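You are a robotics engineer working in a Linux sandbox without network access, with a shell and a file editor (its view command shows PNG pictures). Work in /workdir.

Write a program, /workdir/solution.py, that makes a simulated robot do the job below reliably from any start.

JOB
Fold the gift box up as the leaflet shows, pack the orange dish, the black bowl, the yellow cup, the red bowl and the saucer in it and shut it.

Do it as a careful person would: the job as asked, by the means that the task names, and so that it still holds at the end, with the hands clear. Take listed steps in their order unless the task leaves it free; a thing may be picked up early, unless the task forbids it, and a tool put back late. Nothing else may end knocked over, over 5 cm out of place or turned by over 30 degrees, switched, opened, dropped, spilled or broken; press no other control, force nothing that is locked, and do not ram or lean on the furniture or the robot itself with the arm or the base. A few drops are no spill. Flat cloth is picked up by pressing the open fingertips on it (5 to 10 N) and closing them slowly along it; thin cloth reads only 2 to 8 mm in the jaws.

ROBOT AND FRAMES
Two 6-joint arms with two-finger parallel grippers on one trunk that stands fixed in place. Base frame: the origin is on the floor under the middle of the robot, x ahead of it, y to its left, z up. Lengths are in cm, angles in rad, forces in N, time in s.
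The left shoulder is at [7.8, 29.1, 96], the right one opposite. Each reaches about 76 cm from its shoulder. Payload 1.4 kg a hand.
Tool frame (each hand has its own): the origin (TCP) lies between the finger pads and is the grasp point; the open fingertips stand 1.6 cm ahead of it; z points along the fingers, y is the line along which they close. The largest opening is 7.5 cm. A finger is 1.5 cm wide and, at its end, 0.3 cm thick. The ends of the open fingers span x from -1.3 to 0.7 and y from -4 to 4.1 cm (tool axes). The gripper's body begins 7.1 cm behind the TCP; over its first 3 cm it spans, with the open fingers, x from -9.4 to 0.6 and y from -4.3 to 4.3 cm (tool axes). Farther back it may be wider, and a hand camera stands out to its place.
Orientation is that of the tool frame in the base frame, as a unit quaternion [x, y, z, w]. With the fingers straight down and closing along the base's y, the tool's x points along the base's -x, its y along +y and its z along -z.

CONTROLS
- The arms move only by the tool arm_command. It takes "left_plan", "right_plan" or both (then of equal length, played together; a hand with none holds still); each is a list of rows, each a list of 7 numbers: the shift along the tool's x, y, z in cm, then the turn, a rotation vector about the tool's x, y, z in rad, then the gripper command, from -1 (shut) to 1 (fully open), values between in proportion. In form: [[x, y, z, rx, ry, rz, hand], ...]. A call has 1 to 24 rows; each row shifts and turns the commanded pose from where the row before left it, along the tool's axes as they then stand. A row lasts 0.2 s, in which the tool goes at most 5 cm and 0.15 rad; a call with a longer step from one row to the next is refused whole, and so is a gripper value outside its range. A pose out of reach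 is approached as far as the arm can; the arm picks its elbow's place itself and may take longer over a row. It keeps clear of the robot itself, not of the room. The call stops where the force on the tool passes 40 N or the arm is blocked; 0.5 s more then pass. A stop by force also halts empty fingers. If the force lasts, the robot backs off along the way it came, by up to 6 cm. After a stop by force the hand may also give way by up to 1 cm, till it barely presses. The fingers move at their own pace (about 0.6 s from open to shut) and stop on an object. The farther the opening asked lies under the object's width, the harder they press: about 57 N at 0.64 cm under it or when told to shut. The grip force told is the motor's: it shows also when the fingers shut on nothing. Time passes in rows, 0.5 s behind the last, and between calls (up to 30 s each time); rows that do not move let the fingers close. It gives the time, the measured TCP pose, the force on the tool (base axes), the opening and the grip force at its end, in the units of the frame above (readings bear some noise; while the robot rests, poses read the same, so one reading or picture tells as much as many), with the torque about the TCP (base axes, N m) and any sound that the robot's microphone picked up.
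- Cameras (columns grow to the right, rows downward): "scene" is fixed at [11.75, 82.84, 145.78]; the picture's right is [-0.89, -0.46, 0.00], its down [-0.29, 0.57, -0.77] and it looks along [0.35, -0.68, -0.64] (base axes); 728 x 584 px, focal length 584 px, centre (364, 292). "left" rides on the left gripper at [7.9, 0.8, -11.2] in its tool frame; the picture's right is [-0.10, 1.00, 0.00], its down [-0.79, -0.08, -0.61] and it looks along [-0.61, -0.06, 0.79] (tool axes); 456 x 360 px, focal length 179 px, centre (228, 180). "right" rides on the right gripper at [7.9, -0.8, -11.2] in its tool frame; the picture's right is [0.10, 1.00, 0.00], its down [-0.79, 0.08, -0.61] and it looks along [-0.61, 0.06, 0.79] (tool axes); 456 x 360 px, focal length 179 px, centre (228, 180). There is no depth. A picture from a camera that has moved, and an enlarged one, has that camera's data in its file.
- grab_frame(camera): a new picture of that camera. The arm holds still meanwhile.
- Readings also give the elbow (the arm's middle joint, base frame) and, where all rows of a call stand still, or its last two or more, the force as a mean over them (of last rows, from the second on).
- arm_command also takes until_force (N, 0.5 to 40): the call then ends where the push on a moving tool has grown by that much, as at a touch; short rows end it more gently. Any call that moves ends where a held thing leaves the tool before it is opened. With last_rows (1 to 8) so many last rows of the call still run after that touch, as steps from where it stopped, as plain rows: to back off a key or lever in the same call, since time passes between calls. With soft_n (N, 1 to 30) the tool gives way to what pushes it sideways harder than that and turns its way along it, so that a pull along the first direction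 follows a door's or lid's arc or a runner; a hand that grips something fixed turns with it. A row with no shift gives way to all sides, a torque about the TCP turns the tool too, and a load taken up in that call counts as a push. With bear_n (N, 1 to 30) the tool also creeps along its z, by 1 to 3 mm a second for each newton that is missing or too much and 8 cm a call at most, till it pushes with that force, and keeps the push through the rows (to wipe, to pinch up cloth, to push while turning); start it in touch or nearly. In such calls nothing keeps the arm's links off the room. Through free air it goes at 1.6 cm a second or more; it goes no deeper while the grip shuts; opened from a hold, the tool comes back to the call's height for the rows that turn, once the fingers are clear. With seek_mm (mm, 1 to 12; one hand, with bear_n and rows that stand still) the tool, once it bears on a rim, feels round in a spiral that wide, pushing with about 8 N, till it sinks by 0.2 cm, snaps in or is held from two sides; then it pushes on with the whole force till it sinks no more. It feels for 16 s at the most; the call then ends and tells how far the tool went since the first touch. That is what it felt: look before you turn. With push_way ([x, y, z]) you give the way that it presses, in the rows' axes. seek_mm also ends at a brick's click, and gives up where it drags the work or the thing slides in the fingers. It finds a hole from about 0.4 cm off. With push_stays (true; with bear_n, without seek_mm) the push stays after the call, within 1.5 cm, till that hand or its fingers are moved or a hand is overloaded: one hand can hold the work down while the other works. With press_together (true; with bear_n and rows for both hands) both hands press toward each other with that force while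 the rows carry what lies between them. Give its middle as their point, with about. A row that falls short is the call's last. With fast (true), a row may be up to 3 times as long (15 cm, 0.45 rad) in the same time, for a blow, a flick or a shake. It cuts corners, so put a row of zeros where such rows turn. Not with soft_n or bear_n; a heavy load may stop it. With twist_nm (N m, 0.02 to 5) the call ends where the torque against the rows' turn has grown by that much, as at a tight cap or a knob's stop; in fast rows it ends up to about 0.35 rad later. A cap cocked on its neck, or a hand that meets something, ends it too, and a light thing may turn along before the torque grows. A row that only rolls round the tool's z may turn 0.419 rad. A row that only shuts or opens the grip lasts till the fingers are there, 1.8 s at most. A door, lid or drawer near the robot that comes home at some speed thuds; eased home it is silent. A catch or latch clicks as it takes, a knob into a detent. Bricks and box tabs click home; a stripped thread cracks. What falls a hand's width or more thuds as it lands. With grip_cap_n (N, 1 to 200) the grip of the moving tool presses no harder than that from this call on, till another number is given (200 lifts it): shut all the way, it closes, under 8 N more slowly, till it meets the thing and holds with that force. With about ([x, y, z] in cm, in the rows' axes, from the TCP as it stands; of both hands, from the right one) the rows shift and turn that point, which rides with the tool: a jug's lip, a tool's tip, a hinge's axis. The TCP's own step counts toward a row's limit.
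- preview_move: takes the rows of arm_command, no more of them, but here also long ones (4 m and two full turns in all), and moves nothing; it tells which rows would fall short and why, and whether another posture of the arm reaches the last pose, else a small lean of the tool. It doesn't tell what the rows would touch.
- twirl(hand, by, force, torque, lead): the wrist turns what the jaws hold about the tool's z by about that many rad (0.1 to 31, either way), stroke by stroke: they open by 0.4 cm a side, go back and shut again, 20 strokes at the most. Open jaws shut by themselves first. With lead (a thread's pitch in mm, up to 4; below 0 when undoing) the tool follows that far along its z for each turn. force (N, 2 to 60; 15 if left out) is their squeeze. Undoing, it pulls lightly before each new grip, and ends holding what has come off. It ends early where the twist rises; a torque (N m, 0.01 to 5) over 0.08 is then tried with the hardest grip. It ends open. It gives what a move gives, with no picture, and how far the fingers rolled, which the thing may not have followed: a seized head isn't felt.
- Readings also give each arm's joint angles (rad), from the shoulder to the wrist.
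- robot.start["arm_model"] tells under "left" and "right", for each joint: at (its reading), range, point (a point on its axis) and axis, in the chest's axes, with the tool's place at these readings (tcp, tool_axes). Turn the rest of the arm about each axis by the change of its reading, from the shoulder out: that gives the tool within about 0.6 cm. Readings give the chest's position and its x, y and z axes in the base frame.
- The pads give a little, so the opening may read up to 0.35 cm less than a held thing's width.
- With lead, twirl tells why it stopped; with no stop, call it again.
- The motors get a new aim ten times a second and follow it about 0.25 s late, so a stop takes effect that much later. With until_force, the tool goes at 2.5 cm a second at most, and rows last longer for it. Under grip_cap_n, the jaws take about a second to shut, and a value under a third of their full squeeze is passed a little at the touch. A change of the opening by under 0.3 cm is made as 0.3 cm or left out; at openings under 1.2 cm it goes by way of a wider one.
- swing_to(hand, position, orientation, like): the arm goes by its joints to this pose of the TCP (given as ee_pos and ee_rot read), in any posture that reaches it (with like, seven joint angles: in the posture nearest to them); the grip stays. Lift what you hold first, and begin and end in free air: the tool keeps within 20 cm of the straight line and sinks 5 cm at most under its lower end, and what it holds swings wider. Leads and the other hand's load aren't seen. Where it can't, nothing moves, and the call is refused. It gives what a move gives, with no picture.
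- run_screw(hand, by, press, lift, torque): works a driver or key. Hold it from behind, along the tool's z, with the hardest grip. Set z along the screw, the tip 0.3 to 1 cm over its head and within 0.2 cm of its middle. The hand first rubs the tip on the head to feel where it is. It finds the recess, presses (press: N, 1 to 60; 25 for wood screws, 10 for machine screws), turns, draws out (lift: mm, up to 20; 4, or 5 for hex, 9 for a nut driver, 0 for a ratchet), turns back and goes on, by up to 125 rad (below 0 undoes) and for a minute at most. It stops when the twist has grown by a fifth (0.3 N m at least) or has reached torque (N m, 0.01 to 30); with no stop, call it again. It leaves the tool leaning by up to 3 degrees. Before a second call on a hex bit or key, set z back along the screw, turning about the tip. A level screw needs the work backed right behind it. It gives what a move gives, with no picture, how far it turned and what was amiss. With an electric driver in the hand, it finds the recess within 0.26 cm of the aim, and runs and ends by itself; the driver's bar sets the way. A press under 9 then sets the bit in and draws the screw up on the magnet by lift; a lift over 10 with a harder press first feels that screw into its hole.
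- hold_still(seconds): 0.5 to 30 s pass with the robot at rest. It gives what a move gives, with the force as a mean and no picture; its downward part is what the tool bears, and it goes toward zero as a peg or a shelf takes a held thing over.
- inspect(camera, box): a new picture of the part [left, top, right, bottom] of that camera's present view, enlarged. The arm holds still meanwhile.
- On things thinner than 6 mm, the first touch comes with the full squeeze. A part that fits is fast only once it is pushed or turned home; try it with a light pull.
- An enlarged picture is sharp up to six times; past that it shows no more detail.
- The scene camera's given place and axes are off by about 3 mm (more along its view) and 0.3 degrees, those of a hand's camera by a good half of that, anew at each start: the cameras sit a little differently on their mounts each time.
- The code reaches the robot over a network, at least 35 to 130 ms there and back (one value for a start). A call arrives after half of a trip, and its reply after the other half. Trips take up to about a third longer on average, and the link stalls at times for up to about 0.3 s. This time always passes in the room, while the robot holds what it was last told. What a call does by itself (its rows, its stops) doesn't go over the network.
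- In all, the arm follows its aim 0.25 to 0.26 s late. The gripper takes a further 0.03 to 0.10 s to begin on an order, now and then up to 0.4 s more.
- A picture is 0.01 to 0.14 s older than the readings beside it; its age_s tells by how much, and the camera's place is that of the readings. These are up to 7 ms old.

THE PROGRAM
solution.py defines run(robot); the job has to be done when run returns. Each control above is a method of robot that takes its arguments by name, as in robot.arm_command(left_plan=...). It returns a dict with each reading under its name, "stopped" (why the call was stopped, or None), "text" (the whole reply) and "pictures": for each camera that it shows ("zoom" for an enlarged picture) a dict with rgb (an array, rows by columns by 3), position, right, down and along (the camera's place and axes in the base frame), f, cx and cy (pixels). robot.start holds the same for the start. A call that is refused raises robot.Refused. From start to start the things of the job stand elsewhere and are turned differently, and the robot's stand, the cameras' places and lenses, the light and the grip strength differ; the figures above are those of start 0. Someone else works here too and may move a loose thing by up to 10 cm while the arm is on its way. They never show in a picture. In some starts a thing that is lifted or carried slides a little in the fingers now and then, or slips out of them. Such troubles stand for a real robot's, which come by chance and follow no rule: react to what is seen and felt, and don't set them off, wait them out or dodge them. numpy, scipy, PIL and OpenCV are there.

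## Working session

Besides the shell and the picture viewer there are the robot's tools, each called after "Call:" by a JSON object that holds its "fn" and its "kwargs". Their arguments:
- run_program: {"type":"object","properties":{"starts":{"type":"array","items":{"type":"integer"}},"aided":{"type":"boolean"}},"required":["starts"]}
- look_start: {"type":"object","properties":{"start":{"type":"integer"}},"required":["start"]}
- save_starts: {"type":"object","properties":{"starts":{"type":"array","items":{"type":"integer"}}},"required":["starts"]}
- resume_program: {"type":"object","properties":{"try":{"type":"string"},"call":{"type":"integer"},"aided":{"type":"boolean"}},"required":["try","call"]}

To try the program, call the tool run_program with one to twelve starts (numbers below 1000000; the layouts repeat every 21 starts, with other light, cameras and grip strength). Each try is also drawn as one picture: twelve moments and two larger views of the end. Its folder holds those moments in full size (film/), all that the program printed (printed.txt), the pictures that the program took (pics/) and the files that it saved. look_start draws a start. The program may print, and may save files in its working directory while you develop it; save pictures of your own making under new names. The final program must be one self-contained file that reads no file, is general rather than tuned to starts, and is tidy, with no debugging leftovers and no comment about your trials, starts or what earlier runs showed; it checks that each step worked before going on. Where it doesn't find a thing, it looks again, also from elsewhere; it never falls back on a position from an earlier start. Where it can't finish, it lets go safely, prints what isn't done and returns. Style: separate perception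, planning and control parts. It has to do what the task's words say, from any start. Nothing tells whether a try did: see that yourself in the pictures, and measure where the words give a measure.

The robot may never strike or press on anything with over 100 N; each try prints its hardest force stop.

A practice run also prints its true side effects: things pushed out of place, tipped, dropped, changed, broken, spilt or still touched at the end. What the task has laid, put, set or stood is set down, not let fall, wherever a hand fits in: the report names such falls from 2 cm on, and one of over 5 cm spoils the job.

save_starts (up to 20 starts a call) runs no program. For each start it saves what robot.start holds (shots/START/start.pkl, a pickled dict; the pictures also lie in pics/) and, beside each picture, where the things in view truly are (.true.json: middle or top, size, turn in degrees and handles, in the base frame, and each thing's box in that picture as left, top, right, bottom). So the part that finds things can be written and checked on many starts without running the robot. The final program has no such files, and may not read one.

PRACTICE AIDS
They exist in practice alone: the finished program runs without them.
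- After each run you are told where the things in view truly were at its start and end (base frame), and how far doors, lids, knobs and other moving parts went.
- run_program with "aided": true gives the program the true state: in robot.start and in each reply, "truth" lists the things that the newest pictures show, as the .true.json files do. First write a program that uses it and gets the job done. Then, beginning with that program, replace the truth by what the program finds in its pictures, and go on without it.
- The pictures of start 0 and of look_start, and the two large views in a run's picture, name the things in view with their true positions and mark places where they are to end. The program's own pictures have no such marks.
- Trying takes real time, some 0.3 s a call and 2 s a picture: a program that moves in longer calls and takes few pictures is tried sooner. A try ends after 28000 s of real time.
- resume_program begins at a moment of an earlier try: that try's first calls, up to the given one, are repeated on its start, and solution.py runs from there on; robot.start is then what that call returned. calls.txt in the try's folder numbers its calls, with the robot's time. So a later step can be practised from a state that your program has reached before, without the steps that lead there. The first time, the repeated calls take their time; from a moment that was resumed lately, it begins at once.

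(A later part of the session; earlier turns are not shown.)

```bash
cd /workdir; sed -n 1,480p src/d_plan.py
```

```text
# ======================================================================================
# Planning: the hand's poses for each operation
# ======================================================================================

NO_FORCE = np.zeros(3)
DOWN = axes(-UP, (-1, 0, 0))        # fingers down, camera toward the robot


class Goal:
    """Where a point of the tool is truly to be, and the force it is to exert there."""

    def __init__(self, point, rot, at=TIP, opening=None, force=NO_FORCE, moment=NO_FORCE):
        self.point, self.rot, self.at = np.asarray(point, float), rot, np.asarray(at, float)
        self.opening, self.force, self.moment = opening, np.asarray(force, float), np.asarray(moment, float)

    @property
    def tcp(self):
        return self.point - self.rot @ self.at

    def but(self, shift=NO_FORCE, **changes):
        values = {**vars(self), **changes}
        values["point"] = values["point"] + shift
        return Goal(**values)

    def backed(self, distance):
        return self.but(-distance * self.rot[:, 2])

    def toward(self, other, part):
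        """The goal a part of the way to another one."""
        start = self.tcp + self.rot @ other.at
        moment = self.moment + np.cross(self.point - start, self.force)
        return Goal(start + part * (other.point - start),
                    self.rot @ turn(part * rotvec_of(self.rot.T @ other.rot)), other.at,
                    other.opening, self.force + part * (other.force - self.force), moment + part * (other.moment - moment))


def unloaded(goal):
    return goal.but(force=NO_FORCE, moment=NO_FORCE)


class Section:
    """The cross-section of a crease at a place along it, with a hand that stands across it.

    The hand can be either way round (flip), lean along the crease and roll about it.
    """

    def __init__(self, box, name, along, flip, lean, roll=0.0):
        at, self.axis, self.out, self.up = box.hinge(name)
        self.name, self.rest, self.roll = name, box.angles[name], roll
        self.origin = at + along * self.axis
        self.length = INNER_WALL_DEPTH if name == "inner wall" else PANELS[name].length
        self.upright = turn(self.out * lean) @ axes(-self.up, flip * self.axis)
        self.outer = vec(0, np.sign(self.upright[:, 1] @ self.out), 0)
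        self.corner = 0.5 * abs(math.sin(lean))         # a leaning fingertip's corner is lower by this

    def spin(self, angle):
        return turn(self.axis * angle)

    def on_panel(self, angle, out, up=0.0):
        return self.origin + self.spin(angle) @ (out * self.out + up * self.up)

    def edge(self, angle):
        """The outer corner of the panel's free edge."""
        return self.on_panel(angle, self.length, -CARD / 2)

    def pinch(self, angle, foot, press, thrust, gap=0.0):
        """One fingertip on the card a foot inside the crease, the other at the panel's edge or a gap beyond it."""
        point = self.origin - foot * self.out + (CARD / 2 + self.corner) * self.up
        reach = self.edge(angle) + gap * self.out - point
        width = math.hypot(reach @ self.out, reach @ self.up)
        return Goal(point, self.spin(math.atan2(reach @ self.up, reach @ self.out)) @ self.upright,
                    TIP - self.outer * width / 2, width, -press * UP - thrust * self.out,
                    crease_moment(self.name, angle, self.rest) * self.axis)

    def fork(self, angle, bite, press=0.0, inner_gap=0.0, outer_gap=0.0):
        """The jaws astride the panel, holding it at an angle unless there are gaps."""
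        roll = max(0.0, angle - SQUARE)
        slant = angle - roll
        width = (bite * math.cos(slant) + CARD) / math.sin(slant)
        opening = min(width + inner_gap + outer_gap, FULL_OPENING)
        tip = self.edge(angle) + self.spin(roll) @ ((outer_gap - opening / 2) * self.out
                                                    + (self.corner - bite) * self.up)
        if inner_gap:
            return Goal(tip, self.spin(roll) @ self.upright, TIP, opening)
        moment = crease_moment(self.name, angle, self.rest) * self.axis + np.cross(tip - self.origin, press * UP)
        return Goal(tip, self.spin(roll) @ self.upright, TIP, max(0.0, width - 0.35), -press * UP, moment)

    def clamp(self, angle, foot, roll, press, thrust, gap=0.0):
        """One fingertip on the card a foot inside the crease, the other finger holding the panel over at an angle."""
        low, slant = CARD / 2 + 0.25 * math.sin(roll), angle - roll
        if slant < SQUARE:
            width = self.length * math.cos(slant) + CARD / 2 + foot * math.cos(roll) - low * math.sin(roll)
        else:
            width = (CARD / 2 + foot * math.sin(angle) + low * math.cos(angle)) / math.sin(slant)
        width = min(width + gap, FULL_OPENING)
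        point = self.origin - foot * self.out + (low + self.corner) * self.up
        moment = crease_moment(self.name, angle, self.rest) * self.axis
        return Goal(point, self.spin(roll) @ self.upright, TIP - self.outer * width / 2, width,
                    -press * UP - thrust * self.out, moment)

    def grip(self, angle, out, opening=0.0):
        """The jaws flat on the panel's faces, their tips that far out from the crease."""
        moment = 0.0 if opening else crease_moment(self.name, angle, self.rest)
        return Goal(self.on_panel(angle, out), self.spin(angle - SQUARE) @ self.upright, TIP, opening,
                    moment=moment * self.axis)


INNER_WALL_DEPTH = 4.88         # between the tabs
LEANS = np.arange(-40, 41, 10) * DEG


class Task:
    """Something for one hand to do, in one of several styles.

    goals() gives the hand's main poses and shapes() the box's at each of them, touched the panels
    that the fingers may meet, and support() the points that need the table under them.  The planner
    sets way, and holder if the other hand has to hold the box.
    """

    name, touched, hands = "box", [], tuple(HANDS)
    holding = way = holder = None
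    tries = 14
    brush = 0.0         # how far the hand may push the card aside
    shifts = ()         # other places that the box takes meanwhile, in its own frame

    def __str__(self):
        return f"{type(self).__name__.lower()} the {self.name}"

    def shapes(self, box):
        return [box]

    def support(self, box, style):
        return [box.point((0, 0, 0))]

    def ready(self, goal, distance):
        """Where the hand waits before its first goal."""
        return unloaded(goal).but(distance * UP)


class Hold(Task):
    """Presses the box onto the table with shut fingers."""

    opening, hover = 0.0, 1.0

    def __init__(self, spots, press):
        self.spots, self.press = spots, press

    def ready(self, goal, distance):
        return unloaded(goal).but(distance * UP, opening=self.opening)

    def styles(self, box):
        leans = [vec(0, 0, 0)] + [rz(a) @ vec(22 * DEG, 0, 0) for a in np.arange(8) * 45 * DEG]
        lying = card_points(box.placed(0, 0, 0))
        lying = cKDTree(lying[lying[:, 2] < TABLE + 0.4, :2])
        spots = [spot for spot in self.spots if lying.query(spot)[0] < 0.9]
        return itertools.product(spots, leans, np.arange(6) * 60 * DEG)

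    def awkwardness(self, style):
        return 0.5 * np.linalg.norm(style[1])

    def support(self, box, style):
        return [box.point((*style[0], 0))]

    def goals(self, box, style):
        spot, lean, spin = style
        rot = box.rot @ turn(lean) @ axes(-UP, rz(spin)[:, 0])
        return [Goal(box.point((*spot, CARD)), rot, TIP, 0.0, -self.press * UP)]


class Steady(Hold):
    """Keeps the box from sliding and tipping, with the front wall between the jaws."""

    touched = ["front wall", "wall top", "inner wall", "near front ear", "far front ear"]
    opening, hover = 2.6, 0.0

    def __init__(self, press=8.0):
        super().__init__([(x, -8.33) for x in (-4, 0, 4)], press)

    def styles(self, box):
        return itertools.product(self.spots, [vec(0, lean, 0) for lean in LEANS], (0, math.pi))

    def goals(self, box, style):
        spot, lean, spin = style
        rot = box.rot @ turn(lean) @ axes(-UP, rz(spin)[:, 0])
        return [Goal(box.point((*spot, 3.4)), rot, TIP, 0.0, -self.press * UP)]


class Drag(Hold):
    """Slides and turns the blank along a path of places: one hand presses on its front part, the other on the lid."""

    holding = Hold([(0, 18), (-4, 27), (4, 27)], 9.0)
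    path, tries = None, 50

    def __init__(self):
        super().__init__([(0, -12), (-4, -4), (4, -4), (0, 2)], 9.0)


class Slide(Steady):
    """Does the same for the box, holding it by the finished front wall."""

    path, tries = None, 50

    def __init__(self):
        super().__init__(3.0)


class Fold(Task):
    """Takes a panel to a peak angle."""

    def __init__(self, name, peak):
        self.name, self.peak = name, peak
        self.panel = panel = PANELS[name]
        rim = (panel.outline - panel.hinge[:2]) @ np.column_stack([panel.outward[:2], panel.axis[:2]])
        edge = rim[rim[:, 0] > rim[:, 0].max() - 0.01, 1]
        self.places = (-1.5, 0, 1.5) if name == "inner wall" else np.linspace(edge.min() + 2.5, edge.max() - 2.5, 3)

    def section(self, box, style):
        return Section(box, self.name, *style)

    def angles(self, box):
        return np.linspace(box.fold(self.name), self.peak, 4)

    def shapes(self, box):
        return [box.folded(self.name, angle) for angle in self.angles(box)]

    @property
    def kept(self):
        return kept_angle(min(self.peak, SIDE_LIMIT) if self.name.endswith("side") else self.peak)

    def outcome(self, box):
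        return box.folded(self.name, max(box.fold(self.name), self.kept))

    @property
    def touched(self):
        return creases_of(self.name)

    def styles(self, box):
        return itertools.product(self.places, (1, -1), LEANS)

    def awkwardness(self, style):
        return abs(style[2]) + 0.02 * abs(style[0])


class Prise(Fold):
    """Lifts a panel off the table: one fingertip presses inside the crease, the other on the edge, and the hand rolls."""

    FOOT, GAP, ROLL = 1.0, 0.8, 46 * DEG

    def __init__(self, name, box):
        """The fingers need more force at a panel that points away from the robot."""
        super().__init__(name, box.fold(name) + self.ROLL)
        away = box.hinge(name)[2][0] > 0.6
        self.press, self.thrust, self.squeeze, self.share = (22.0, 4.5, 13.0, 0.36) if away else (20.0, 2.5, 11.0, 0.2)

    def styles(self, box):
        return itertools.product(self.places, (1, -1), LEANS[2:-2], self.ROLL - vec(0, 6, 12, 18) * DEG)

    def awkwardness(self, style):
        return 3 * abs(style[2]) + 0.02 * abs(style[0]) + 7 * (self.ROLL - style[3])

    def support(self, box, style):
        crease = self.section(box, style)
        return [crease.origin, crease.edge(0) + crease.out]

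    def angles(self, box):
        return [box.fold(self.name), self.peak]

    def outcome(self, box):
        return box.copy(**{self.name: box.angles[self.name] + 18 * DEG})

    def goals(self, box, style):
        crease = self.section(box, style)
        return [self.landing(crease, self.GAP), crease.pinch(crease.rest + crease.roll, self.FOOT, self.press, self.thrust)]

    def landing(self, crease, gap):
        """Both fingertips pressed down; the outer one bears a share of it, on the table a gap away from the edge."""
        goal = crease.pinch(crease.rest, self.FOOT, self.press, 0.0 if gap else self.thrust, gap)
        return goal.but(moment=-self.share * self.press * goal.opening * crease.axis)


class Bend(Fold):
    """Folds a raised panel with one hand: the jaws close astride its edge and roll about the crease."""

    PRESS = 8.0

    def support(self, box, style):
        crease = self.section(box, style)
        return [crease.origin + k * crease.axis for k in (-2, 2)]

    def bite(self, crease):
        return float(np.clip((crease.edge(crease.rest) - crease.origin) @ crease.up - 0.2, 1.3, 2.6))

    def angles(self, box):
        return [max(box.fold(self.name), 20 * DEG), min(SQUARE, self.peak), self.peak]

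    def goals(self, box, style):
        crease = self.section(box, style)
        first, *others = self.angles(box)
        return [crease.fork(first, self.bite(crease), 0, 0.7, 0.7)] + [
            crease.fork(angle, self.bite(crease), self.PRESS) for angle in others]


class Flatten(Fold):
    """Folds an upright panel far over, so that it stays upright: one fingertip presses inside it, and the jaws close."""

    PRESS, THRUST = 18.0, 3.5

    def styles(self, box):
        return itertools.product(self.places, (1, -1), LEANS[1:-1], vec(28, 36, 45) * DEG)

    def awkwardness(self, style):
        return abs(style[2]) + 0.02 * abs(style[0]) + 2 * (45 * DEG - style[3])

    def support(self, box, style):
        crease = self.section(box, style)
        return [crease.origin, crease.origin - self.foot(crease) * crease.out]

    def foot(self, crease):
        """As far in as the jaws open, and as lets the outer fingertip stay on the panel."""
        return min(FULL_OPENING - 0.75 - crease.length * math.cos(crease.rest - 6 * DEG),
                   ((crease.length - 0.6) * math.sin(self.peak - crease.roll) - 0.25) / math.sin(crease.roll))

    def goal(self, crease, foot, angle, gap=0.0):
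        roll = float(np.interp(angle / DEG, (65, 115), (6 * DEG, crease.roll)))
        thrust = self.THRUST * crease_moment(self.name, angle, crease.rest) / self.panel.strength
        return crease.clamp(angle, foot, roll, self.PRESS, thrust, gap)

    def stroke(self, crease, foot):
        """Goals up to the peak, as far apart as the jaws' least step."""
        goals = [self.goal(crease, foot, self.peak)]
        for angle in steps(self.peak, crease.rest, DEG):
            goal = self.goal(crease, foot, angle)
            if goal.opening > goals[-1].opening + 0.31:
                goals.append(goal)
        return goals[::-1]

    def goals(self, box, style):
        crease = self.section(box, style)
        foot, (first, *others) = self.foot(crease), self.angles(box)
        return [self.goal(crease, foot, first, 0.6)] + [self.goal(crease, foot, angle) for angle in others]


class Swing(Fold):
    """Folds an ear: the jaws take it from above and turn about its upright crease."""

    OUT, BITE, AHEAD = 4.2, 1.6, 22 * DEG
    PUSH = 2.5          # inward, since a side that is pushed outward loses some of its fold
    holding = Hold([(-4, -4), (4, -4), (-4, 4), (4, 4), (0, 17), (0, 25), (-5, -12.3), (0, -12.3), (5, -12.3)], 14.0)

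    def styles(self, box):
        upward = np.sign(box.hinge(self.name)[1][2])
        return itertools.product([upward * (2.27 - self.BITE)], (1, -1), upward * SQUARE + LEANS[2:-2])

    def awkwardness(self, style):
        return abs(abs(style[2]) - SQUARE)

    def goals(self, box, style):
        return [self.astride(self.section(box, style), 3.2)] + [
            self.turning(box, style, angle).but(opening=0.3) for angle in self.angles(box)[1:]]

    def turning(self, box, style, angle):
        """The ear held at an angle, with its side upright."""
        side = self.panel.parent
        goal = self.section(box.folded(side, SQUARE), style).grip(angle, self.OUT)
        return goal.but(force=-self.PUSH * box.hinge(side)[2])

    def astride(self, crease, opening):
        """The jaws start a little ahead in their turn, as the wrist's range is short."""
        goal = crease.grip(crease.rest, self.OUT, opening)
        return goal.but(rot=crease.spin(self.AHEAD) @ goal.rot)


FRONT, LID = CHAINS


def with_front(box, *degrees):
    return box.copy(**dict(zip(FRONT, vec(*degrees) * DEG)))


class Raise(Fold):
    """Pushes the front wall up, with a fingertip at the edge of the inner wall."""

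    holding = Hold([(x, y) for x in (-3.5, 0, 3.5) for y in (0, 4)], 18.0)
    touched = Steady.touched
    OUT, ROLL = 2.4, -25 * DEG

    def __init__(self, peak=130 * DEG):
        super().__init__("inner wall", peak)

    def styles(self, box):
        return itertools.product(self.places, (1, -1), LEANS[2:-2])

    def support(self, box, style):
        return [box.point((x, -8, 0)) for x in (-4, 4)]

    def stages(self, box):
        """Rows of the front wall's, wall top's and inner wall's angles, and the push inward and downward."""
        return [(*self.rest(box), 2, 0), (4, 6, 26, 3, -3), (20, 9, 34, 3, -2.5), (90, 8, 36, 3, 1)]

    def rest(self, box):
        return [box.angles[name] / DEG for name in FRONT]

    def outcome(self, box):
        return with_front(box, 50, 5, 22)

    def stage(self, box, angle):
        """The stage at which the inner wall has an angle to the table."""
        rows = np.array(self.stages(box))
        return [np.interp(angle / DEG, np.maximum.accumulate(rows[:, :3].sum(1)), column) for column in rows.T]

    def shape(self, box, angle):
        return with_front(box, *self.stage(box, angle)[:3])

    def angles(self, box):
        return np.linspace(sum(self.rest(box)) * DEG, self.peak, 4)

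    def shapes(self, box):
        return [self.shape(box, angle) for angle in self.angles(box)]

    def roll(self, angle):
        return self.ROLL

    def opening(self, angle, snug):
        return 0.0

    def goal(self, box, style, angle):
        wall, roll = Section(box, "front wall", *style), self.roll(angle)
        corner = self.shape(box, angle).hinge("inner wall")[0] + style[0] * wall.axis
        finger = wall.spin(max(angle, SQUARE + roll))
        tip = corner + wall.spin(angle) @ wall.out * INNER_WALL_DEPTH - finger @ wall.out * (INNER_WALL_DEPTH - self.OUT)
        tip += finger @ wall.out * max(0.0, TABLE + 0.3 - tip[2]) / math.cos(roll) + wall.corner * UP
        tip += np.interp(angle / DEG, (150, 210), (CARD, 0)) * wall.out - finger @ UP * CARD / 2
        opening = self.opening(angle, ((wall.origin - tip) @ wall.out + CARD / 2) / math.cos(roll))
        inward, down = self.stage(box, angle)[3:]
        return Goal(tip, wall.spin(roll) @ wall.upright, TIP - wall.outer * opening / 2, opening,
                    -inward * wall.out - down * UP)

    def goals(self, box, style):
        first, *others = [self.goal(box, style, angle) for angle in self.angles(box)]
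        return [first.but(box.rot @ vec(0, -1.5, 0))] + others


class Break(Fold):
    """Folds the narrow wall top, which wouldn't give before the inner wall does, in jaws that reach beyond its crease."""

    holding = Hold([(0, 5), (0, 11), (-4, 17), (4, 17), (0, 24)], 14.0)
    touched = Raise.touched
    TILT, FRONT = 130 * DEG, 25 * DEG       # of the jaws and of the front wall to the table, in the end
    DEPTH, MOMENT = 0.9, 35.0

    def __init__(self):
        super().__init__("inner wall", self.TILT - self.FRONT)

    def styles(self, box):
        return itertools.product(self.places, (1, -1), LEANS[2:-2])

    def support(self, box, style):
        return [box.point((x, -8, 0)) for x in (-4, 4)]

    def outcome(self, box):
        return with_front(box, 32, 54, 12)

    def stages(self, box):
        """Pairs of the jaws' and the front wall's angles."""
        front = box.fold("front wall")
        tilt = front + box.fold("inner wall")
        return [(tilt, front)] + [(tilt, self.FRONT) for tilt in np.linspace(tilt + 10 * DEG, self.TILT, 3)]

    def shape(self, box, tilt, front):
        return box.copy(**{"front wall": front, "wall top": tilt - front - box.angles["inner wall"]})

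    def shapes(self, box):
        return [self.shape(box, *stage) for stage in self.stages(box)]

    def front_at(self, box, point):
        """The front wall's angle when the inner fingertip is at a point."""
        at, _, out, up = box.hinge("front wall")
        return math.atan2((point - at) @ up, (point - at) @ out) - 2 * DEG
```

```bash
cd /workdir; sed -n 480,875p src/d_plan.py
```

```text
        return math.atan2((point - at) @ up, (point - at) @ out) - 2 * DEG

    def goal(self, box, style, tilt, front, moment=MOMENT):
        """The inner fingertip under the crease, the jaws at an angle to the front wall, which they hold back."""
        crease = Section(self.shape(box, tilt, front), "wall top", *style)
        depth = np.interp((tilt - front) / DEG, (50, 80), (self.DEPTH, 0.15))
        return Goal(crease.origin + CARD / 2 * crease.up - depth * crease.out + crease.corner * UP,
                    crease.spin(tilt - front - SQUARE) @ crease.upright, TIP - crease.outer * 0.3, 0.0,
                    -moment / 5.1 * crease.up, moment * crease.axis)

    def astride(self, box, style, opening):
        goal = self.goal(box, style, *self.stages(box)[0], 0.0)
        return goal.but(at=TIP + 1.7 * (goal.at - TIP), opening=opening)

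    def goals(self, box, style):
        return [self.astride(box, style, 2.4)] + [self.goal(box, style, *stage) for stage in self.stages(box)[1:]]

    def ready(self, goal, distance):
        return goal.backed(distance).but(opening=4.4)


class Tuck(Raise):
    """Rolls the inner wall over the ears with one finger, then pinches both walls till the tabs are home."""

    holding = Hold([(0, 4), (-3.5, 4), (3.5, 4), (0, 11), (0, 17)], 16.0)
    OUT = 2.9
    MARKS = vec(185, 205, 225, 245, 270) * DEG         # where the hand has to catch up before its jaws close on
    RESULTS = (90, 78, 101, 3), (52, 50, 55, 8)        # tucked in, or sprung back

    def __init__(self):
        super().__init__(3 * SQUARE)

    def stages(self, box):
        front, top, inner = self.rest(box)
        return [(front, top, inner, 1, 0), (75, top + 10, inner + 8, 3, 1.5), (88, top + 22, inner + 14, 3, 4),
                (90, 92, 55, 2, 6), (90, 85, 95, 0, 7)]

    def roll(self, angle):
        return float(np.interp(angle / DEG, (200, 255), (self.ROLL, 0)))

    def opening(self, angle, snug):
        return float(np.interp(angle / DEG, (172, 192), (5.6, snug)))

    def outcome(self, box):
        return with_front(box, 90, 74, 105)

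    def pinch(self, box, style, height, width, press):
        """The inner fingertip at a height, a width away from the front wall's face."""
        goal = self.goal(box, style, self.peak)
        point = box.point((box.local(goal.point)[0], width - 8.82, height + 0.5 * abs(math.sin(style[2]))))
        return Goal(point, goal.rot, TIP + np.sign(goal.at - TIP) * width / 2, width, -press * UP)


class Pinch(Tuck):
    """Presses the inner wall, which has stuck short of its slots, against the front wall once more."""

    holding = None

    def shapes(self, box):
        return [box]

    def outcome(self, box):
        return Seat().outcome(box)

    def goals(self, box, style):
        return [self.pinch(box, style, 3.5, 3.2, 0).but(box.rot @ vec(0, -0.7, 0))]


class Seat(Fold):
    """Presses on the top of the front wall till the tabs are right home."""

    touched = Raise.touched
    HEIGHT = 5.4

    def __init__(self):
        super().__init__("inner wall", math.pi)

    def styles(self, box):
        return itertools.product((-3, 0, 3), (1, -1), LEANS[2:-2])

    def support(self, box, style):
        return [box.point((style[0], -8, 0))]

    def shapes(self, box):
        return [box]

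    def outcome(self, box):
        box = with_front(box, 90, 90, 90)
        box.locked = True
        return box

    def goals(self, box, style):
        along, flip, lean = style
        return [Goal(box.point((along, -8.15, self.HEIGHT)), box.rot @ ry(lean) @ axes(-UP, (0, flip, 0)),
                     TIP, 0.0, -20 * UP)]


class Lift(Fold):
    """Begins to fold the back wall up, lifting the lid by its flap."""

    holding = Steady()
    touched = ["flap"]
    OUT, FLEX = 2.0, 4 * DEG
    PULL = 3.5          # keeps the lid's own crease straight

    def __init__(self, peak=46 * DEG):
        super().__init__("back wall", peak)

    def styles(self, box):
        return itertools.product((-3, 0, 3), (1, -1), LEANS)

    def outcome(self, box):
        return box.copy(**{"back wall": 13 * DEG, "lid": 5 * DEG})

    def shape(self, box, angle):
        flex = self.FLEX * min(1.0, (angle - box.fold("back wall")) / (13 * DEG))
        return box.copy(**{"back wall": angle, "lid": box.fold("lid") + flex})

    def shapes(self, box):
        return [self.shape(box, angle) for angle in self.angles(box)]

    def goal(self, box, style, angle, opening=0.0):
        flap = Section(self.shape(box, angle), "flap", *style)
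        goal = flap.grip(flap.rest, self.OUT, opening)
        return goal if opening else goal.but(force=1.2 * flap.up + self.PULL * flap.out)

    def goals(self, box, style):
        first, *others = self.angles(box)
        return [self.goal(box, style, first, 2.4)] + [self.goal(box, style, angle) for angle in others]

    def ready(self, goal, distance):
        return unloaded(goal).backed(distance)


class Push(Fold):
    """Pushes the lifted lid up with shut fingers, which folds the back wall."""

    holding = Steady()
    touched = ["lid", "flap"]

    def __init__(self, peak=100 * DEG):
        super().__init__("lid", peak)

    def styles(self, box):
        return itertools.product((-3, 0, 3), (1, -1), LEANS[1:-1], vec(-33, -45) * DEG)

    def rest(self, box):
        """The lid's angle to the table."""
        return box.fold("back wall") + box.fold("lid")

    def outcome(self, box):
        return box.copy(**{"back wall": 46 * DEG, "lid": 8 * DEG})

    def shape(self, box, angle):
        back = min(SQUARE, box.fold("back wall") + 0.85 * (angle - self.rest(box)))
        return box.copy(**{"back wall": back, "lid": angle - back})

    def angles(self, box):
        return np.linspace(self.rest(box), self.peak, 3)

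    def shapes(self, box):
        return [self.shape(box, angle) for angle in self.angles(box)]

    def goal(self, box, style, angle):
        """The fingers' side against the lid's end at first, their tips on its face later."""
        wall = Section(box, "back wall", *style)
        corner = self.shape(box, angle).hinge("flap")[0] + style[0] * wall.axis
        finger = wall.spin(max(angle, SQUARE + wall.roll))
        bite = np.interp(angle / DEG, (120, 150), (3.2, 5.5))
        return Goal(corner - finger @ (bite * wall.out + (CARD + wall.corner) * UP), wall.spin(wall.roll) @ wall.upright,
                    TIP, 0.0, 1.5 * wall.spin(angle)[:, 2])

    def goals(self, box, style):
        first, *others = [self.goal(box, style, angle) for angle in self.angles(box)]
        return [first.but(-unit(first.force))] + others

    def ready(self, goal, distance):
        return unloaded(goal).backed(distance)


class Shoehorn(Steady):
    """Holds the front wall and leans away from the lid, so that the flap lands on the inner finger.

    As the hand rolls up again, that finger guides the flap in behind the wall.
    """

    touched = Steady.touched + ["flap"]
    WIDE, STEEP = 48 * DEG, 24 * DEG

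    def styles(self, box):
        return itertools.product([(x, -8.33) for x in (-3.5, 0, 3.5)], [vec(0, lean, 0) for lean in LEANS[2:-2]],
                                 (0, math.pi))

    def leaning(self, box, style, lean, slack=0.0, press=0.0):
        """The outer fingertip stays on the wall's face, and the inner finger lies on its top."""
        upright = super().goals(box, style)[0].rot
        opening = 0.98 * math.cos(lean) + 1.9 * math.sin(lean) + slack
        outer = vec(0, -np.sign(upright[:, 1] @ box.rot[:, 1]), 0)
        return Goal(box.point((style[0][0], -8.82, 3.45)), turn(box.rot[:, 0] * lean) @ upright,
                    TIP + outer * opening / 2, opening, -press * UP)

    def goals(self, box, style):
        wide, steep = (self.leaning(box, style, lean) for lean in (self.WIDE, self.STEEP))
        return 3 * super().goals(box, style) + [wide, wide, steep, wide.backed(4)]


class Shut(Push):
    """Pushes the raised lid over and down."""

    holding = Shoehorn()
    UPRIGHT = 118 * DEG         # up to here the lid would tip the box if that weren't held fast
    LANDED, GUIDED = 157 * DEG, 170 * DEG
    RESULTS = (90, 90, 2), (80, 75, 8), (60, 40, 10)

    def __init__(self):
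        super().__init__(math.pi)

    def outcome(self, box):
        return box.copy(**{"back wall": SQUARE, "lid": SQUARE, "flap": SQUARE})

    def angles(self, box):
        first = self.rest(box)
        return [first, max(first, 95 * DEG), max(first, self.UPRIGHT), 138 * DEG, self.LANDED, 166 * DEG, self.peak]


class Press(Hold):
    """Presses a lid home that has sprung up a little."""

    name, touched = "lid", ["lid", "flap"]

    def __init__(self):
        super().__init__([(x, -4) for x in (-3, 0, 3)], 12.0)

    def outcome(self, box):
        return Shut().outcome(box)

    def shapes(self, box):
        return [self.outcome(box)]

    def goals(self, box, style):
        return [super().goals(box, style)[0].but(5.1 * UP)]


class Grasp(Task):
    """Has the jaws round a dish that stands at one of some spots, given in the box frame.

    The hand leans toward a heading, about the line along which it closes.
    """

    BITE = 1.1          # of the fingertips beyond the rim

    def __init__(self, name, spots, spare):
        self.name, self.dish, self.spots = name, DISHES[name], spots
        self.width = 2 * self.dish.radius
        self.opening = min(FULL_OPENING, self.width + spare)

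    def styles(self, box):
        return itertools.product(self.spots, np.arange(24) * 15 * DEG, vec(-8, 0, 12, 24, 32, 40) * DEG)

    def grip(self, style):
        """What can't change while the dish is held."""
        return style[2]

    def awkwardness(self, style):
        return abs(style[2])

    def goal(self, centre, heading, lean):
        """The pads at the rim of a dish whose foot is at a point of the base frame."""
        return Goal(centre + (self.dish.height - 0.1) * UP, rz(heading) @ ry(-lean) @ DOWN,
                    TIP - self.BITE * vec(0.3, 0, 1), self.opening)

    def goals(self, box, style):
        goal = self.goal(box.point(style[0]), box.yaw + style[1], *style[2:])
        return [goal, goal.but(7 * UP)]


class Nip(Grasp):
    """Has the jaws astride the wall of a dish, which lets the hand lean farther."""

    def __init__(self, name, spots, leans):
        super().__init__(name, spots, 0.0)
        self.width, self.opening, self.leans = 0.3, 1.9, leans

    def styles(self, box):
        return itertools.product(self.spots, np.arange(24) * 15 * DEG, self.leans, (1, -1))

    def grip(self, style):
        return style[3]

    def goal(self, centre, heading, lean, flip):
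        rim = centre + rz(heading) @ vec(0.15 - self.dish.radius, 0, self.dish.height)
        bite = (self.dish.height - 0.15 - (self.opening / 2 + 0.25) * math.sin(48 * DEG)) / math.cos(48 * DEG)
        return Goal(rim, rz(heading) @ ry(-lean) @ axes(-UP, (0, flip, 0)), TIP - bite * UP, self.opening)


class Park(Grasp):
    """Puts a dish, which is taken in a way that the planner sets, somewhere else on the table."""

    taken = None

    def __init__(self, name, spots):
        super().__init__(name, spots, 1.5)

    def taking(self, box, centre):
        spot = box.local(centre)
        return Grasp(self.name, [spot], 1.2 if box.locked and np.abs(spot[:2]).max() < 8 else 2.6)


class Draw(Nip):
    """Brings a far dish nearer, holding it by its wall."""

    taken = None

    def __init__(self, name, spots):
        super().__init__(name, spots, [DISHES[name].flare])

    def taking(self, box, centre):
        return Nip(self.name, [box.local(centre)], vec(40, 48, 56) * DEG)


class Pack(Park):
    """Puts a dish in a free corner of the box, or the last one in the middle."""

    MIDDLE, HALF = vec(0, 0.5), vec(6.3, 7.0)       # of the floor that the wings and the flap leave free
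    LAST = list(DISHES)[-1]
    brush = 0.4

    def __init__(self, name, box):
        radius = DISHES[name].radius
        corner = unit(self.HALF - radius) * (radius + DISHES[self.LAST].radius + 0.8)
        slots = [vec(0, 0)] if name == self.LAST else [corner * (x, y) for x in (-1, 1) for y in (-1, 1)]
        self.dish = DISHES[name]
        spots = sorted((self.eased(self.MIDDLE + slot, box) for slot in slots), key=lambda row: -row[0])
        Grasp.__init__(self, name, [spot for gap, spot in spots if gap > min(0.1, spots[0][0] - 0.1)], 0.7)

    def gaps(self, spots, box):
        """How clear of the other dishes and of the floor's rim the dish is at some spots."""
        gaps = np.minimum((self.HALF + 0.6 - np.abs(spots[:, :2] - self.MIDDLE)).min(1) - self.dish.radius, 0.6)
        for name, centre in box.contents.items():
            gaps = np.minimum(gaps, np.linalg.norm(spots - centre, axis=1) - self.dish.radius - DISHES[name].radius)
        return gaps

    def eased(self, slot, box):
        """The best gap and its spot, at or near a slot."""
        spots = level_grid(vec(*slot, CARD), (1.6, 1.61), 0.2).reshape(-1, 3)
        gaps = self.gaps(spots, box)
        best = np.argmax(gaps - 0.2 * np.linalg.norm(spots[:, :2] - slot, axis=1))
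        return gaps[best], spots[best]

    def outcome(self, box):
        box = box.copy()
        box.contents[self.name] = min(self.spots, key=lambda spot: (spot[1], spot[0]))
        return box


def next_task(box, attempts):
    """What the leaflet and the packing ask for next; None when the box is shut."""
    angle = {name: value / DEG for name, value in box.angles.items()}
    ears = [f"{side} {end} ear" for end in ("front", "back") for side in ("near", "far")]

    def erect(name, least, peak):
        """A panel that keeps springing back too far is folded farther each time, and less is asked of it."""
        if angle[name] < 13:
            return Prise(name, box)
        if angle[name] < 48:
            return Bend(name, 112 * DEG)
        again = min(attempts[f"flatten the {name}"], 4)
        return Flatten(name, min(peak + 3 * again, 174) * DEG) if angle[name] < least - 2 * again else None

    def steps_in_order():
        if not box.locked:
            rolled = box.fold("inner wall") / DEG
            if angle["front wall"] < 30 and rolled < 45:
                yield erect("near side", 0, 0)
                if rolled < 9:
                    yield Prise("inner wall", box)
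                least = 83 if max(angle[ear] for ear in ears) < 40 else 70
                yield from (erect(side, least, 162) for side in ("far side", "near side"))
                yield from (Swing(ear, 148 * DEG) for ear in ears if angle[ear] < 72)
                yield Raise()
            if rolled < 140:
                yield Break() if rolled < 45 else Tuck()
            yield Pinch() if attempts[str(Pinch())] < attempts[str(Seat())] else Seat()
        if angle["wall top"] < 85:
            yield Seat()
        lid = angle["back wall"] + angle["lid"]
        if lid < 8:
            yield from (erect(wing, 90, 168) for wing in ("near wing", "far wing"))
            yield erect("flap", 68, 132)
        if lid < 36:
            yield Lift() if lid < 8 or angle["back wall"] < 9 - 2 * attempts[str(Lift())] else Push()
        yield from (Pack(name, box) for name in DISHES if name not in box.contents)
        if lid < 172:
            yield Shut() if lid < 150 else Press()

    return next(filter(None, steps_in_order()), None)
```

```bash
cd /workdir; cat tmp/tk.py; python3 tmp/tk.py 080; python3 dev/c.py 080 35 | tail -40
```

```text
import re,glob,sys
for d in sorted(glob.glob(f'runs/{sys.argv[1]}_*')):
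    for t in open(d+'/detail.txt').read().split('## ')[1:]:
        h=t.split('\n')[0].split()
        if h[1] not in('Tuck','Pinch'): continue
        L=[l for l in t.split('\n') if re.match(r'\s+\d+ '+h[3][0]+' at',l)]
        res=re.findall(r'\n\d+ '+h[1]+r' .*?fw \S*?/(\d+) wt \S*?/(\d+) iw \S*?/(\d+)',t)
        if not res or len(L)<4: continue
        o=[]
        for l in L[-7:-1] if h[1]=='Tuck' else L[:-1]:
            m=re.search(r'at \[(.*?)\] goal \[(.*?)\] drot \[(.*?)\] F \[(.*?)\] o (\S+) (\S+)',l); f=lambda s:[float(x) for x in s.split()]
            a,g,dr,F=map(f,m.groups()[:4]); o.append(f"{a[1]:.1f},{a[2]:.1f} r{dr[0]:.0f} F{F[1]:.0f},{F[2]:.0f} o{float(m[5]):.2f}/{float(m[6]):.0f}")
        print(d.split('start')[1],h[0],h[1][0],h[3][1:],'/'.join(res[0]),'|',' | '.join(o[-5:]))
19 360 T (0.0,1.0,0.0) 90/81/98 | -6.7,0.2 r-1 F-0,-1 o2.45/0 | -6.7,0.2 r-1 F-0,-2 o2.48/0 | -7.6,0.8 r0 F-0,-1 o0.97/2 | -7.7,0.8 r0 F-0,0 o0.85/48 | -8.0,2.4 r-0 F0,0 o2.17/0
20 354 T (0.0,1.0,0.0) 90/81/98 | -7.9,1.0 r-0 F0,-4 o0.86/42 | -7.9,2.7 r-0 F0,-2 o2.21/0 | -7.9,2.8 r-0 F1,-3 o0.90/23 | -7.9,2.9 r-0 F1,-22 o0.90/22 | -8.1,2.7 r-1 F1,-3 o2.18/0
24 331 T (0.0,1.0,0.0) 90/84/95 | -7.7,0.8 r1 F-0,2 o0.85/55 | -7.4,2.4 r2 F-1,4 o2.14/0 | -7.6,2.5 r1 F-1,3 o0.93/12 | -7.5,0.6 r1 F-1,-6 o0.94/6 | -7.5,2.5 r2 F-1,1 o2.22/0
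26 357 T (0.0,1.0,0.0) 90/80/99 | -6.7,1.0 r-1 F0,-1 o2.41/0 | -6.8,0.9 r-1 F0,-2 o2.44/1 | -7.9,1.6 r-0 F0,-1 o1.04/2 | -8.0,1.6 r-0 F0,-1 o0.89/41 | -7.9,3.1 r-0 F0,-2 o2.18/0
27 332 T (0.0,1.0,0.0) 90/81/98 | -7.9,0.8 r0 F-0,-0 o0.84/40 | -8.0,2.5 r0 F0,3 o2.16/0 | -7.8,2.7 r0 F-0,0 o0.88/23 | -7.8,2.7 r0 F1,-17 o0.88/23 | -8.2,2.6 r-0 F0,-1 o2.25/0
28 370 T (0.0,1.0,0.2) 88/53/67 | -5.5,5.1 r0 F4,-7 o3.70/5 | -5.3,5.0 r0 F4,-8 o3.70/5 | -5.3,4.9 r1 F4,-9 o3.74/6 | -5.6,4.8 r4 F5,-17 o3.51/29 | -5.6,4.7 r4 F6,-19 o3.48/26
28 392 T (1.5,1.0,0.2) 90/81/98 | -6.7,0.2 r-0 F-0,-1 o2.44/0 | -6.7,0.3 r-1 F-0,-2 o2.44/0 | -7.9,0.9 r-1 F0,-1 o0.96/2 | -7.8,0.9 r-0 F0,-1 o0.85/60 | -7.9,2.5 r0 F-0,1 o2.15/0
29 321 T (0.0,1.0,0.0) 90/97/62 | -5.5,5.0 r1 F4,-8 o3.64/4 | -5.5,4.9 r1 F5,-9 o3.66/4 | -5.5,4.9 r1 F6,-9 o3.64/4 | -5.8,4.6 r3 F8,-18 o3.33/14 | -5.8,4.6 r3 F9,-20 o3.31/19
29 353 T (-1.5,1.0,0.0) 90/82/97 | -8.0,1.1 r-0 F0,-1 o0.85/50 | -8.3,2.5 r-1 F0,1 o2.16/0 | -8.0,2.8 r0 F0,0 o0.93/10 | -7.9,1.9 r-0 F1,-13 o0.94/10 | -8.3,2.6 r-0 F0,0 o2.23/0
31 292 T (0.0,1.0,0.0) 90/84/95 | -8.0,1.2 r-0 F0,0 o0.84/42 | -7.9,2.8 r-0 F0,-1 o2.20/0 | -7.9,2.9 r-0 F0,-1 o0.96/8 | -7.9,1.6 r-0 F0,-12 o0.96/8 | -8.0,2.9 r-1 F0,-1 o2.16/0
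32 317 T (1.5,1.0,0.2) 90/82/97 | -8.2,1.0 r-1 F1,-0 o0.85/54 | -8.1,3.0 r-0 F0,2 o2.25/0 | -8.0,3.3 r-0 F0,-3 o0.90/29 | -8.0,3.2 r-0 F1,-19 o0.90/30 | -8.0,3.2 r-0 F0,-0 o2.20/0
35 369 T (0.0,1.0,0.0) 52/24/78 | -7.6,0.8 r-2 F-2,2 o0.90/23 | -7.0,3.3 r-0 F-2,10 o2.26/0 | -7.4,2.9 r-2 F-1,12 o0.86/35 | -7.5,1.8 r-2 F-1,-9 o0.86/35 | -7.1,3.2 r-0 F-2,12 o2.22/1
35 410 T (-1.5,1.0,0.0) 89/47/112 | -6.9,5.7 r1 F2,-1 o3.04/2 | -6.3,5.4 r2 F6,-8 o2.57/3 | -6.2,5.4 r2 F7,-10 o2.57/2 | -6.2,5.4 r2 F8,-12 o2.57/4
35 462 T (1.5,1.0,0.0) 90/49/115 | -6.5,5.5 r2 F5,-8 o2.38/2 | -6.5,5.4 r1 F5,-9 o2.38/2 | -6.5,5.4 r1 F6,-11 o2.38/2 | -6.3,5.2 r3 F7,-20 o2.73/0 | -6.2,5.2 r3 F7,-21 o2.73/1
35 503 T (0.0,1.0,0.2) 90/57/118 | -7.4,2.8 r1 F-1,-7 o2.18/0 | -7.6,2.8 r-0 F0,-5 o1.09/12 | -7.9,0.5 r-0 F0,-16 o0.86/23 | -7.5,2.9 r1 F-0,-8 o2.18/1 | -7.7,2.9 r-1 F0,-7 o0.97/16
35 551 T (1.5,1.0,0.2) 53/24/78 | -7.6,0.2 r0 F-0,-15 o0.90/25 | -7.5,2.5 r1 F-0,-4 o2.22/1 | -7.3,2.5 r1 F-1,-3 o1.09/16 | -7.6,0.3 r-0 F-0,-22 o0.90/18 | -7.3,2.5 r1 F-1,-1 o2.18/1
35 593 T (-1.5,1.0,0.2) 53/24/78 | -8.1,0.2 r-0 F0,-12 o0.90/11 | -7.4,2.6 r1 F-1,-1 o2.18/1 | -7.8,2.7 r-0 F0,-1 o1.05/15 | -8.1,0.3 r-0 F1,-20 o0.90/20 | -7.4,2.7 r1 F-1,1 o2.18/1
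35 644 T (0.0,1.0,0.3) 53/24/78 | -8.0,0.5 r-0 F-0,-9 o0.94/12 | -7.2,2.7 r1 F-1,6 o2.22/1 | -7.8,2.4 r-0 F-0,5 o0.94/25 | -7.9,0.7 r0 F-0,-18 o0.90/23 | -7.1,2.6 r1 F-1,5 o2.18/0
35 681 T (-1.5,1.0,0.3) 90/51/116 | -6.3,0.3 r1 F-1,-2 o2.46/4 | -7.7,0.7 r0 F-0,3 o0.97/4 | -7.8,0.7 r-0 F-0,3 o0.86/47 | -7.3,2.9 r1 F-1,2 o2.18/1 | -7.7,2.9 r0 F-0,0 o1.13/6
35 725 T (1.5,1.0,0.3) 87/18/86 | -6.6,6.4 r4 F8,-18 o2.30/0 | -6.6,6.4 r4 F8,-18 o2.30/0 | -6.2,6.1 r4 F8,-26 o2.57/0 | -6.1,5.7 r3 F7,-24 o2.57/0 | -6.1,5.7 r3 F7,-25 o2.57/0
35 760 T (0.0,1.0,0.2) 53/24/78 | -7.8,0.7 r0 F-0,-14 o0.90/17 | -7.1,3.2 r2 F-1,-3 o2.15/1 | -7.6,2.8 r1 F-0,-2 o1.09/15 | -7.9,0.6 r-0 F-0,-21 o0.90/19 | -7.1,3.3 r2 F-1,-5 o2.18/0
35 799 T (-1.5,1.0,0.2) 53/24/78 | -7.8,0.4 r-0 F0,-10 o0.90/20 | -7.2,2.6 r1 F-1,3 o2.18/0 | -7.6,2.6 r-0 F-0,4 o1.09/16 | -7.9,0.2 r-0 F0,-18 o0.90/19 | -7.2,2.5 r1 F-1,4 o2.18/0
35 836 T (1.5,1.0,0.2) 53/24/78 | -7.9,0.4 r-0 F0,-11 o0.90/14 | -7.4,2.6 r1 F-1,1 o2.18/1 | -7.6,2.7 r-0 F0,1 o1.05/16 | -7.9,0.4 r-0 F0,-18 o0.86/24 | -7.4,2.6 r1 F-1,-0 o2.18/0
35 885 T (0.0,1.0,0.3) 90/57/118 | -7.2,2.3 r1 F-1,5 o2.22/1 | -7.6,2.6 r-0 F-0,1 o1.17/6 | -7.9,0.7 r-0 F-0,-8 o0.90/10 | -7.5,2.4 r1 F-1,4 o2.22/0 | -7.7,2.5 r0 F-0,3 o1.13/9
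35 929 T (1.5,1.0,0.0) 90/21/134 | -7.5,5.1 r0 F-0,-27 o1.36/6 | -7.5,5.1 r0 F-0,-10 o2.22/2 | -7.5,5.1 r0 F-0,-10 o1.48/7 | -7.6,5.0 r0 F-0,-33 o1.25/11 | -7.7,5.0 r0 F-0,-9 o2.18/1
38 320 T (0.0,1.0,0.0) 90/83/96 | -7.2,0.2 r-1 F0,1 o2.48/0 | -7.1,0.3 r-1 F0,-1 o2.48/0 | -8.2,1.0 r-1 F0,2 o1.01/2 | -8.2,1.0 r-0 F0,2 o0.86/46 | -8.2,2.6 r-0 F0,5 o2.21/0
39 312 T (0.0,1.0,0.0) 50/31/11 | -7.0,3.2 r2 F1,-21 o0.26/14 | -8.5,2.4 r-1 F1,1 o2.18/1 | -7.1,3.0 r2 F-1,1 o0.24/29 | -7.0,2.9 r2 F0,-26 o0.24/29 | -8.3,2.4 r-1 F0,3 o2.22/0
39 351 T (-1.5,1.0,0.0) 90/81/98 | -7.6,1.4 r-0 F0,-15 o1.41/9 | -8.3,3.2 r-1 F1,-0 o2.20/0 | -7.9,3.5 r-1 F1,-4 o0.88/27 | -8.0,3.6 r-1 F1,-30 o0.90/27 | -8.3,3.2 r-2 F1,-1 o2.20/0
35: Pns18 Bns64 Piw12 D Pfs10 D Pfs11 [STOP97 F] Pfs13 Bfs64 Ffs71 Ffs77 Pars D D Ffs78 D Fns80 Ffs79 D Fns82 nfe85 ffe84 nbe86 fbe85 @328Ra:40,1,28 @343Br:33,56,12 @369Tu:52,24(b48),78(b54) [STOP424 F] @410Tu:89(b50),47,112(b55) D [STOP478 F] @462Tu:90(b49),49(b27),115(b74) D [STOP539 F] @503Tu:90(b53),57(b36),118(b64) @551Tu:53,24(b48),78(b56) @593Tu:53,24(b48),78(b57) D @644Tu:53,24(b48),78(b57) [STOP711 F] @681Tu:90(b51),51,116(b58) [STOP743 F] @725Tu:87(b53),18(b31),86(b73) D @760Tu:53,24(b49),78(b57) @799Tu:53,24(b48),78(b57) @836Tu:53,24(b49),78(b57) D [STOP917 F] @885Tu:90(b51),57(b41),118(b63) [STOP969 blk] @929Tu:90(b53),21(b32),134(b74) D @986Tu:~53,~29,79 |sol.Failed: no attempt to tuck the inner wall has worked |end 986 t2410 wall 4126
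```

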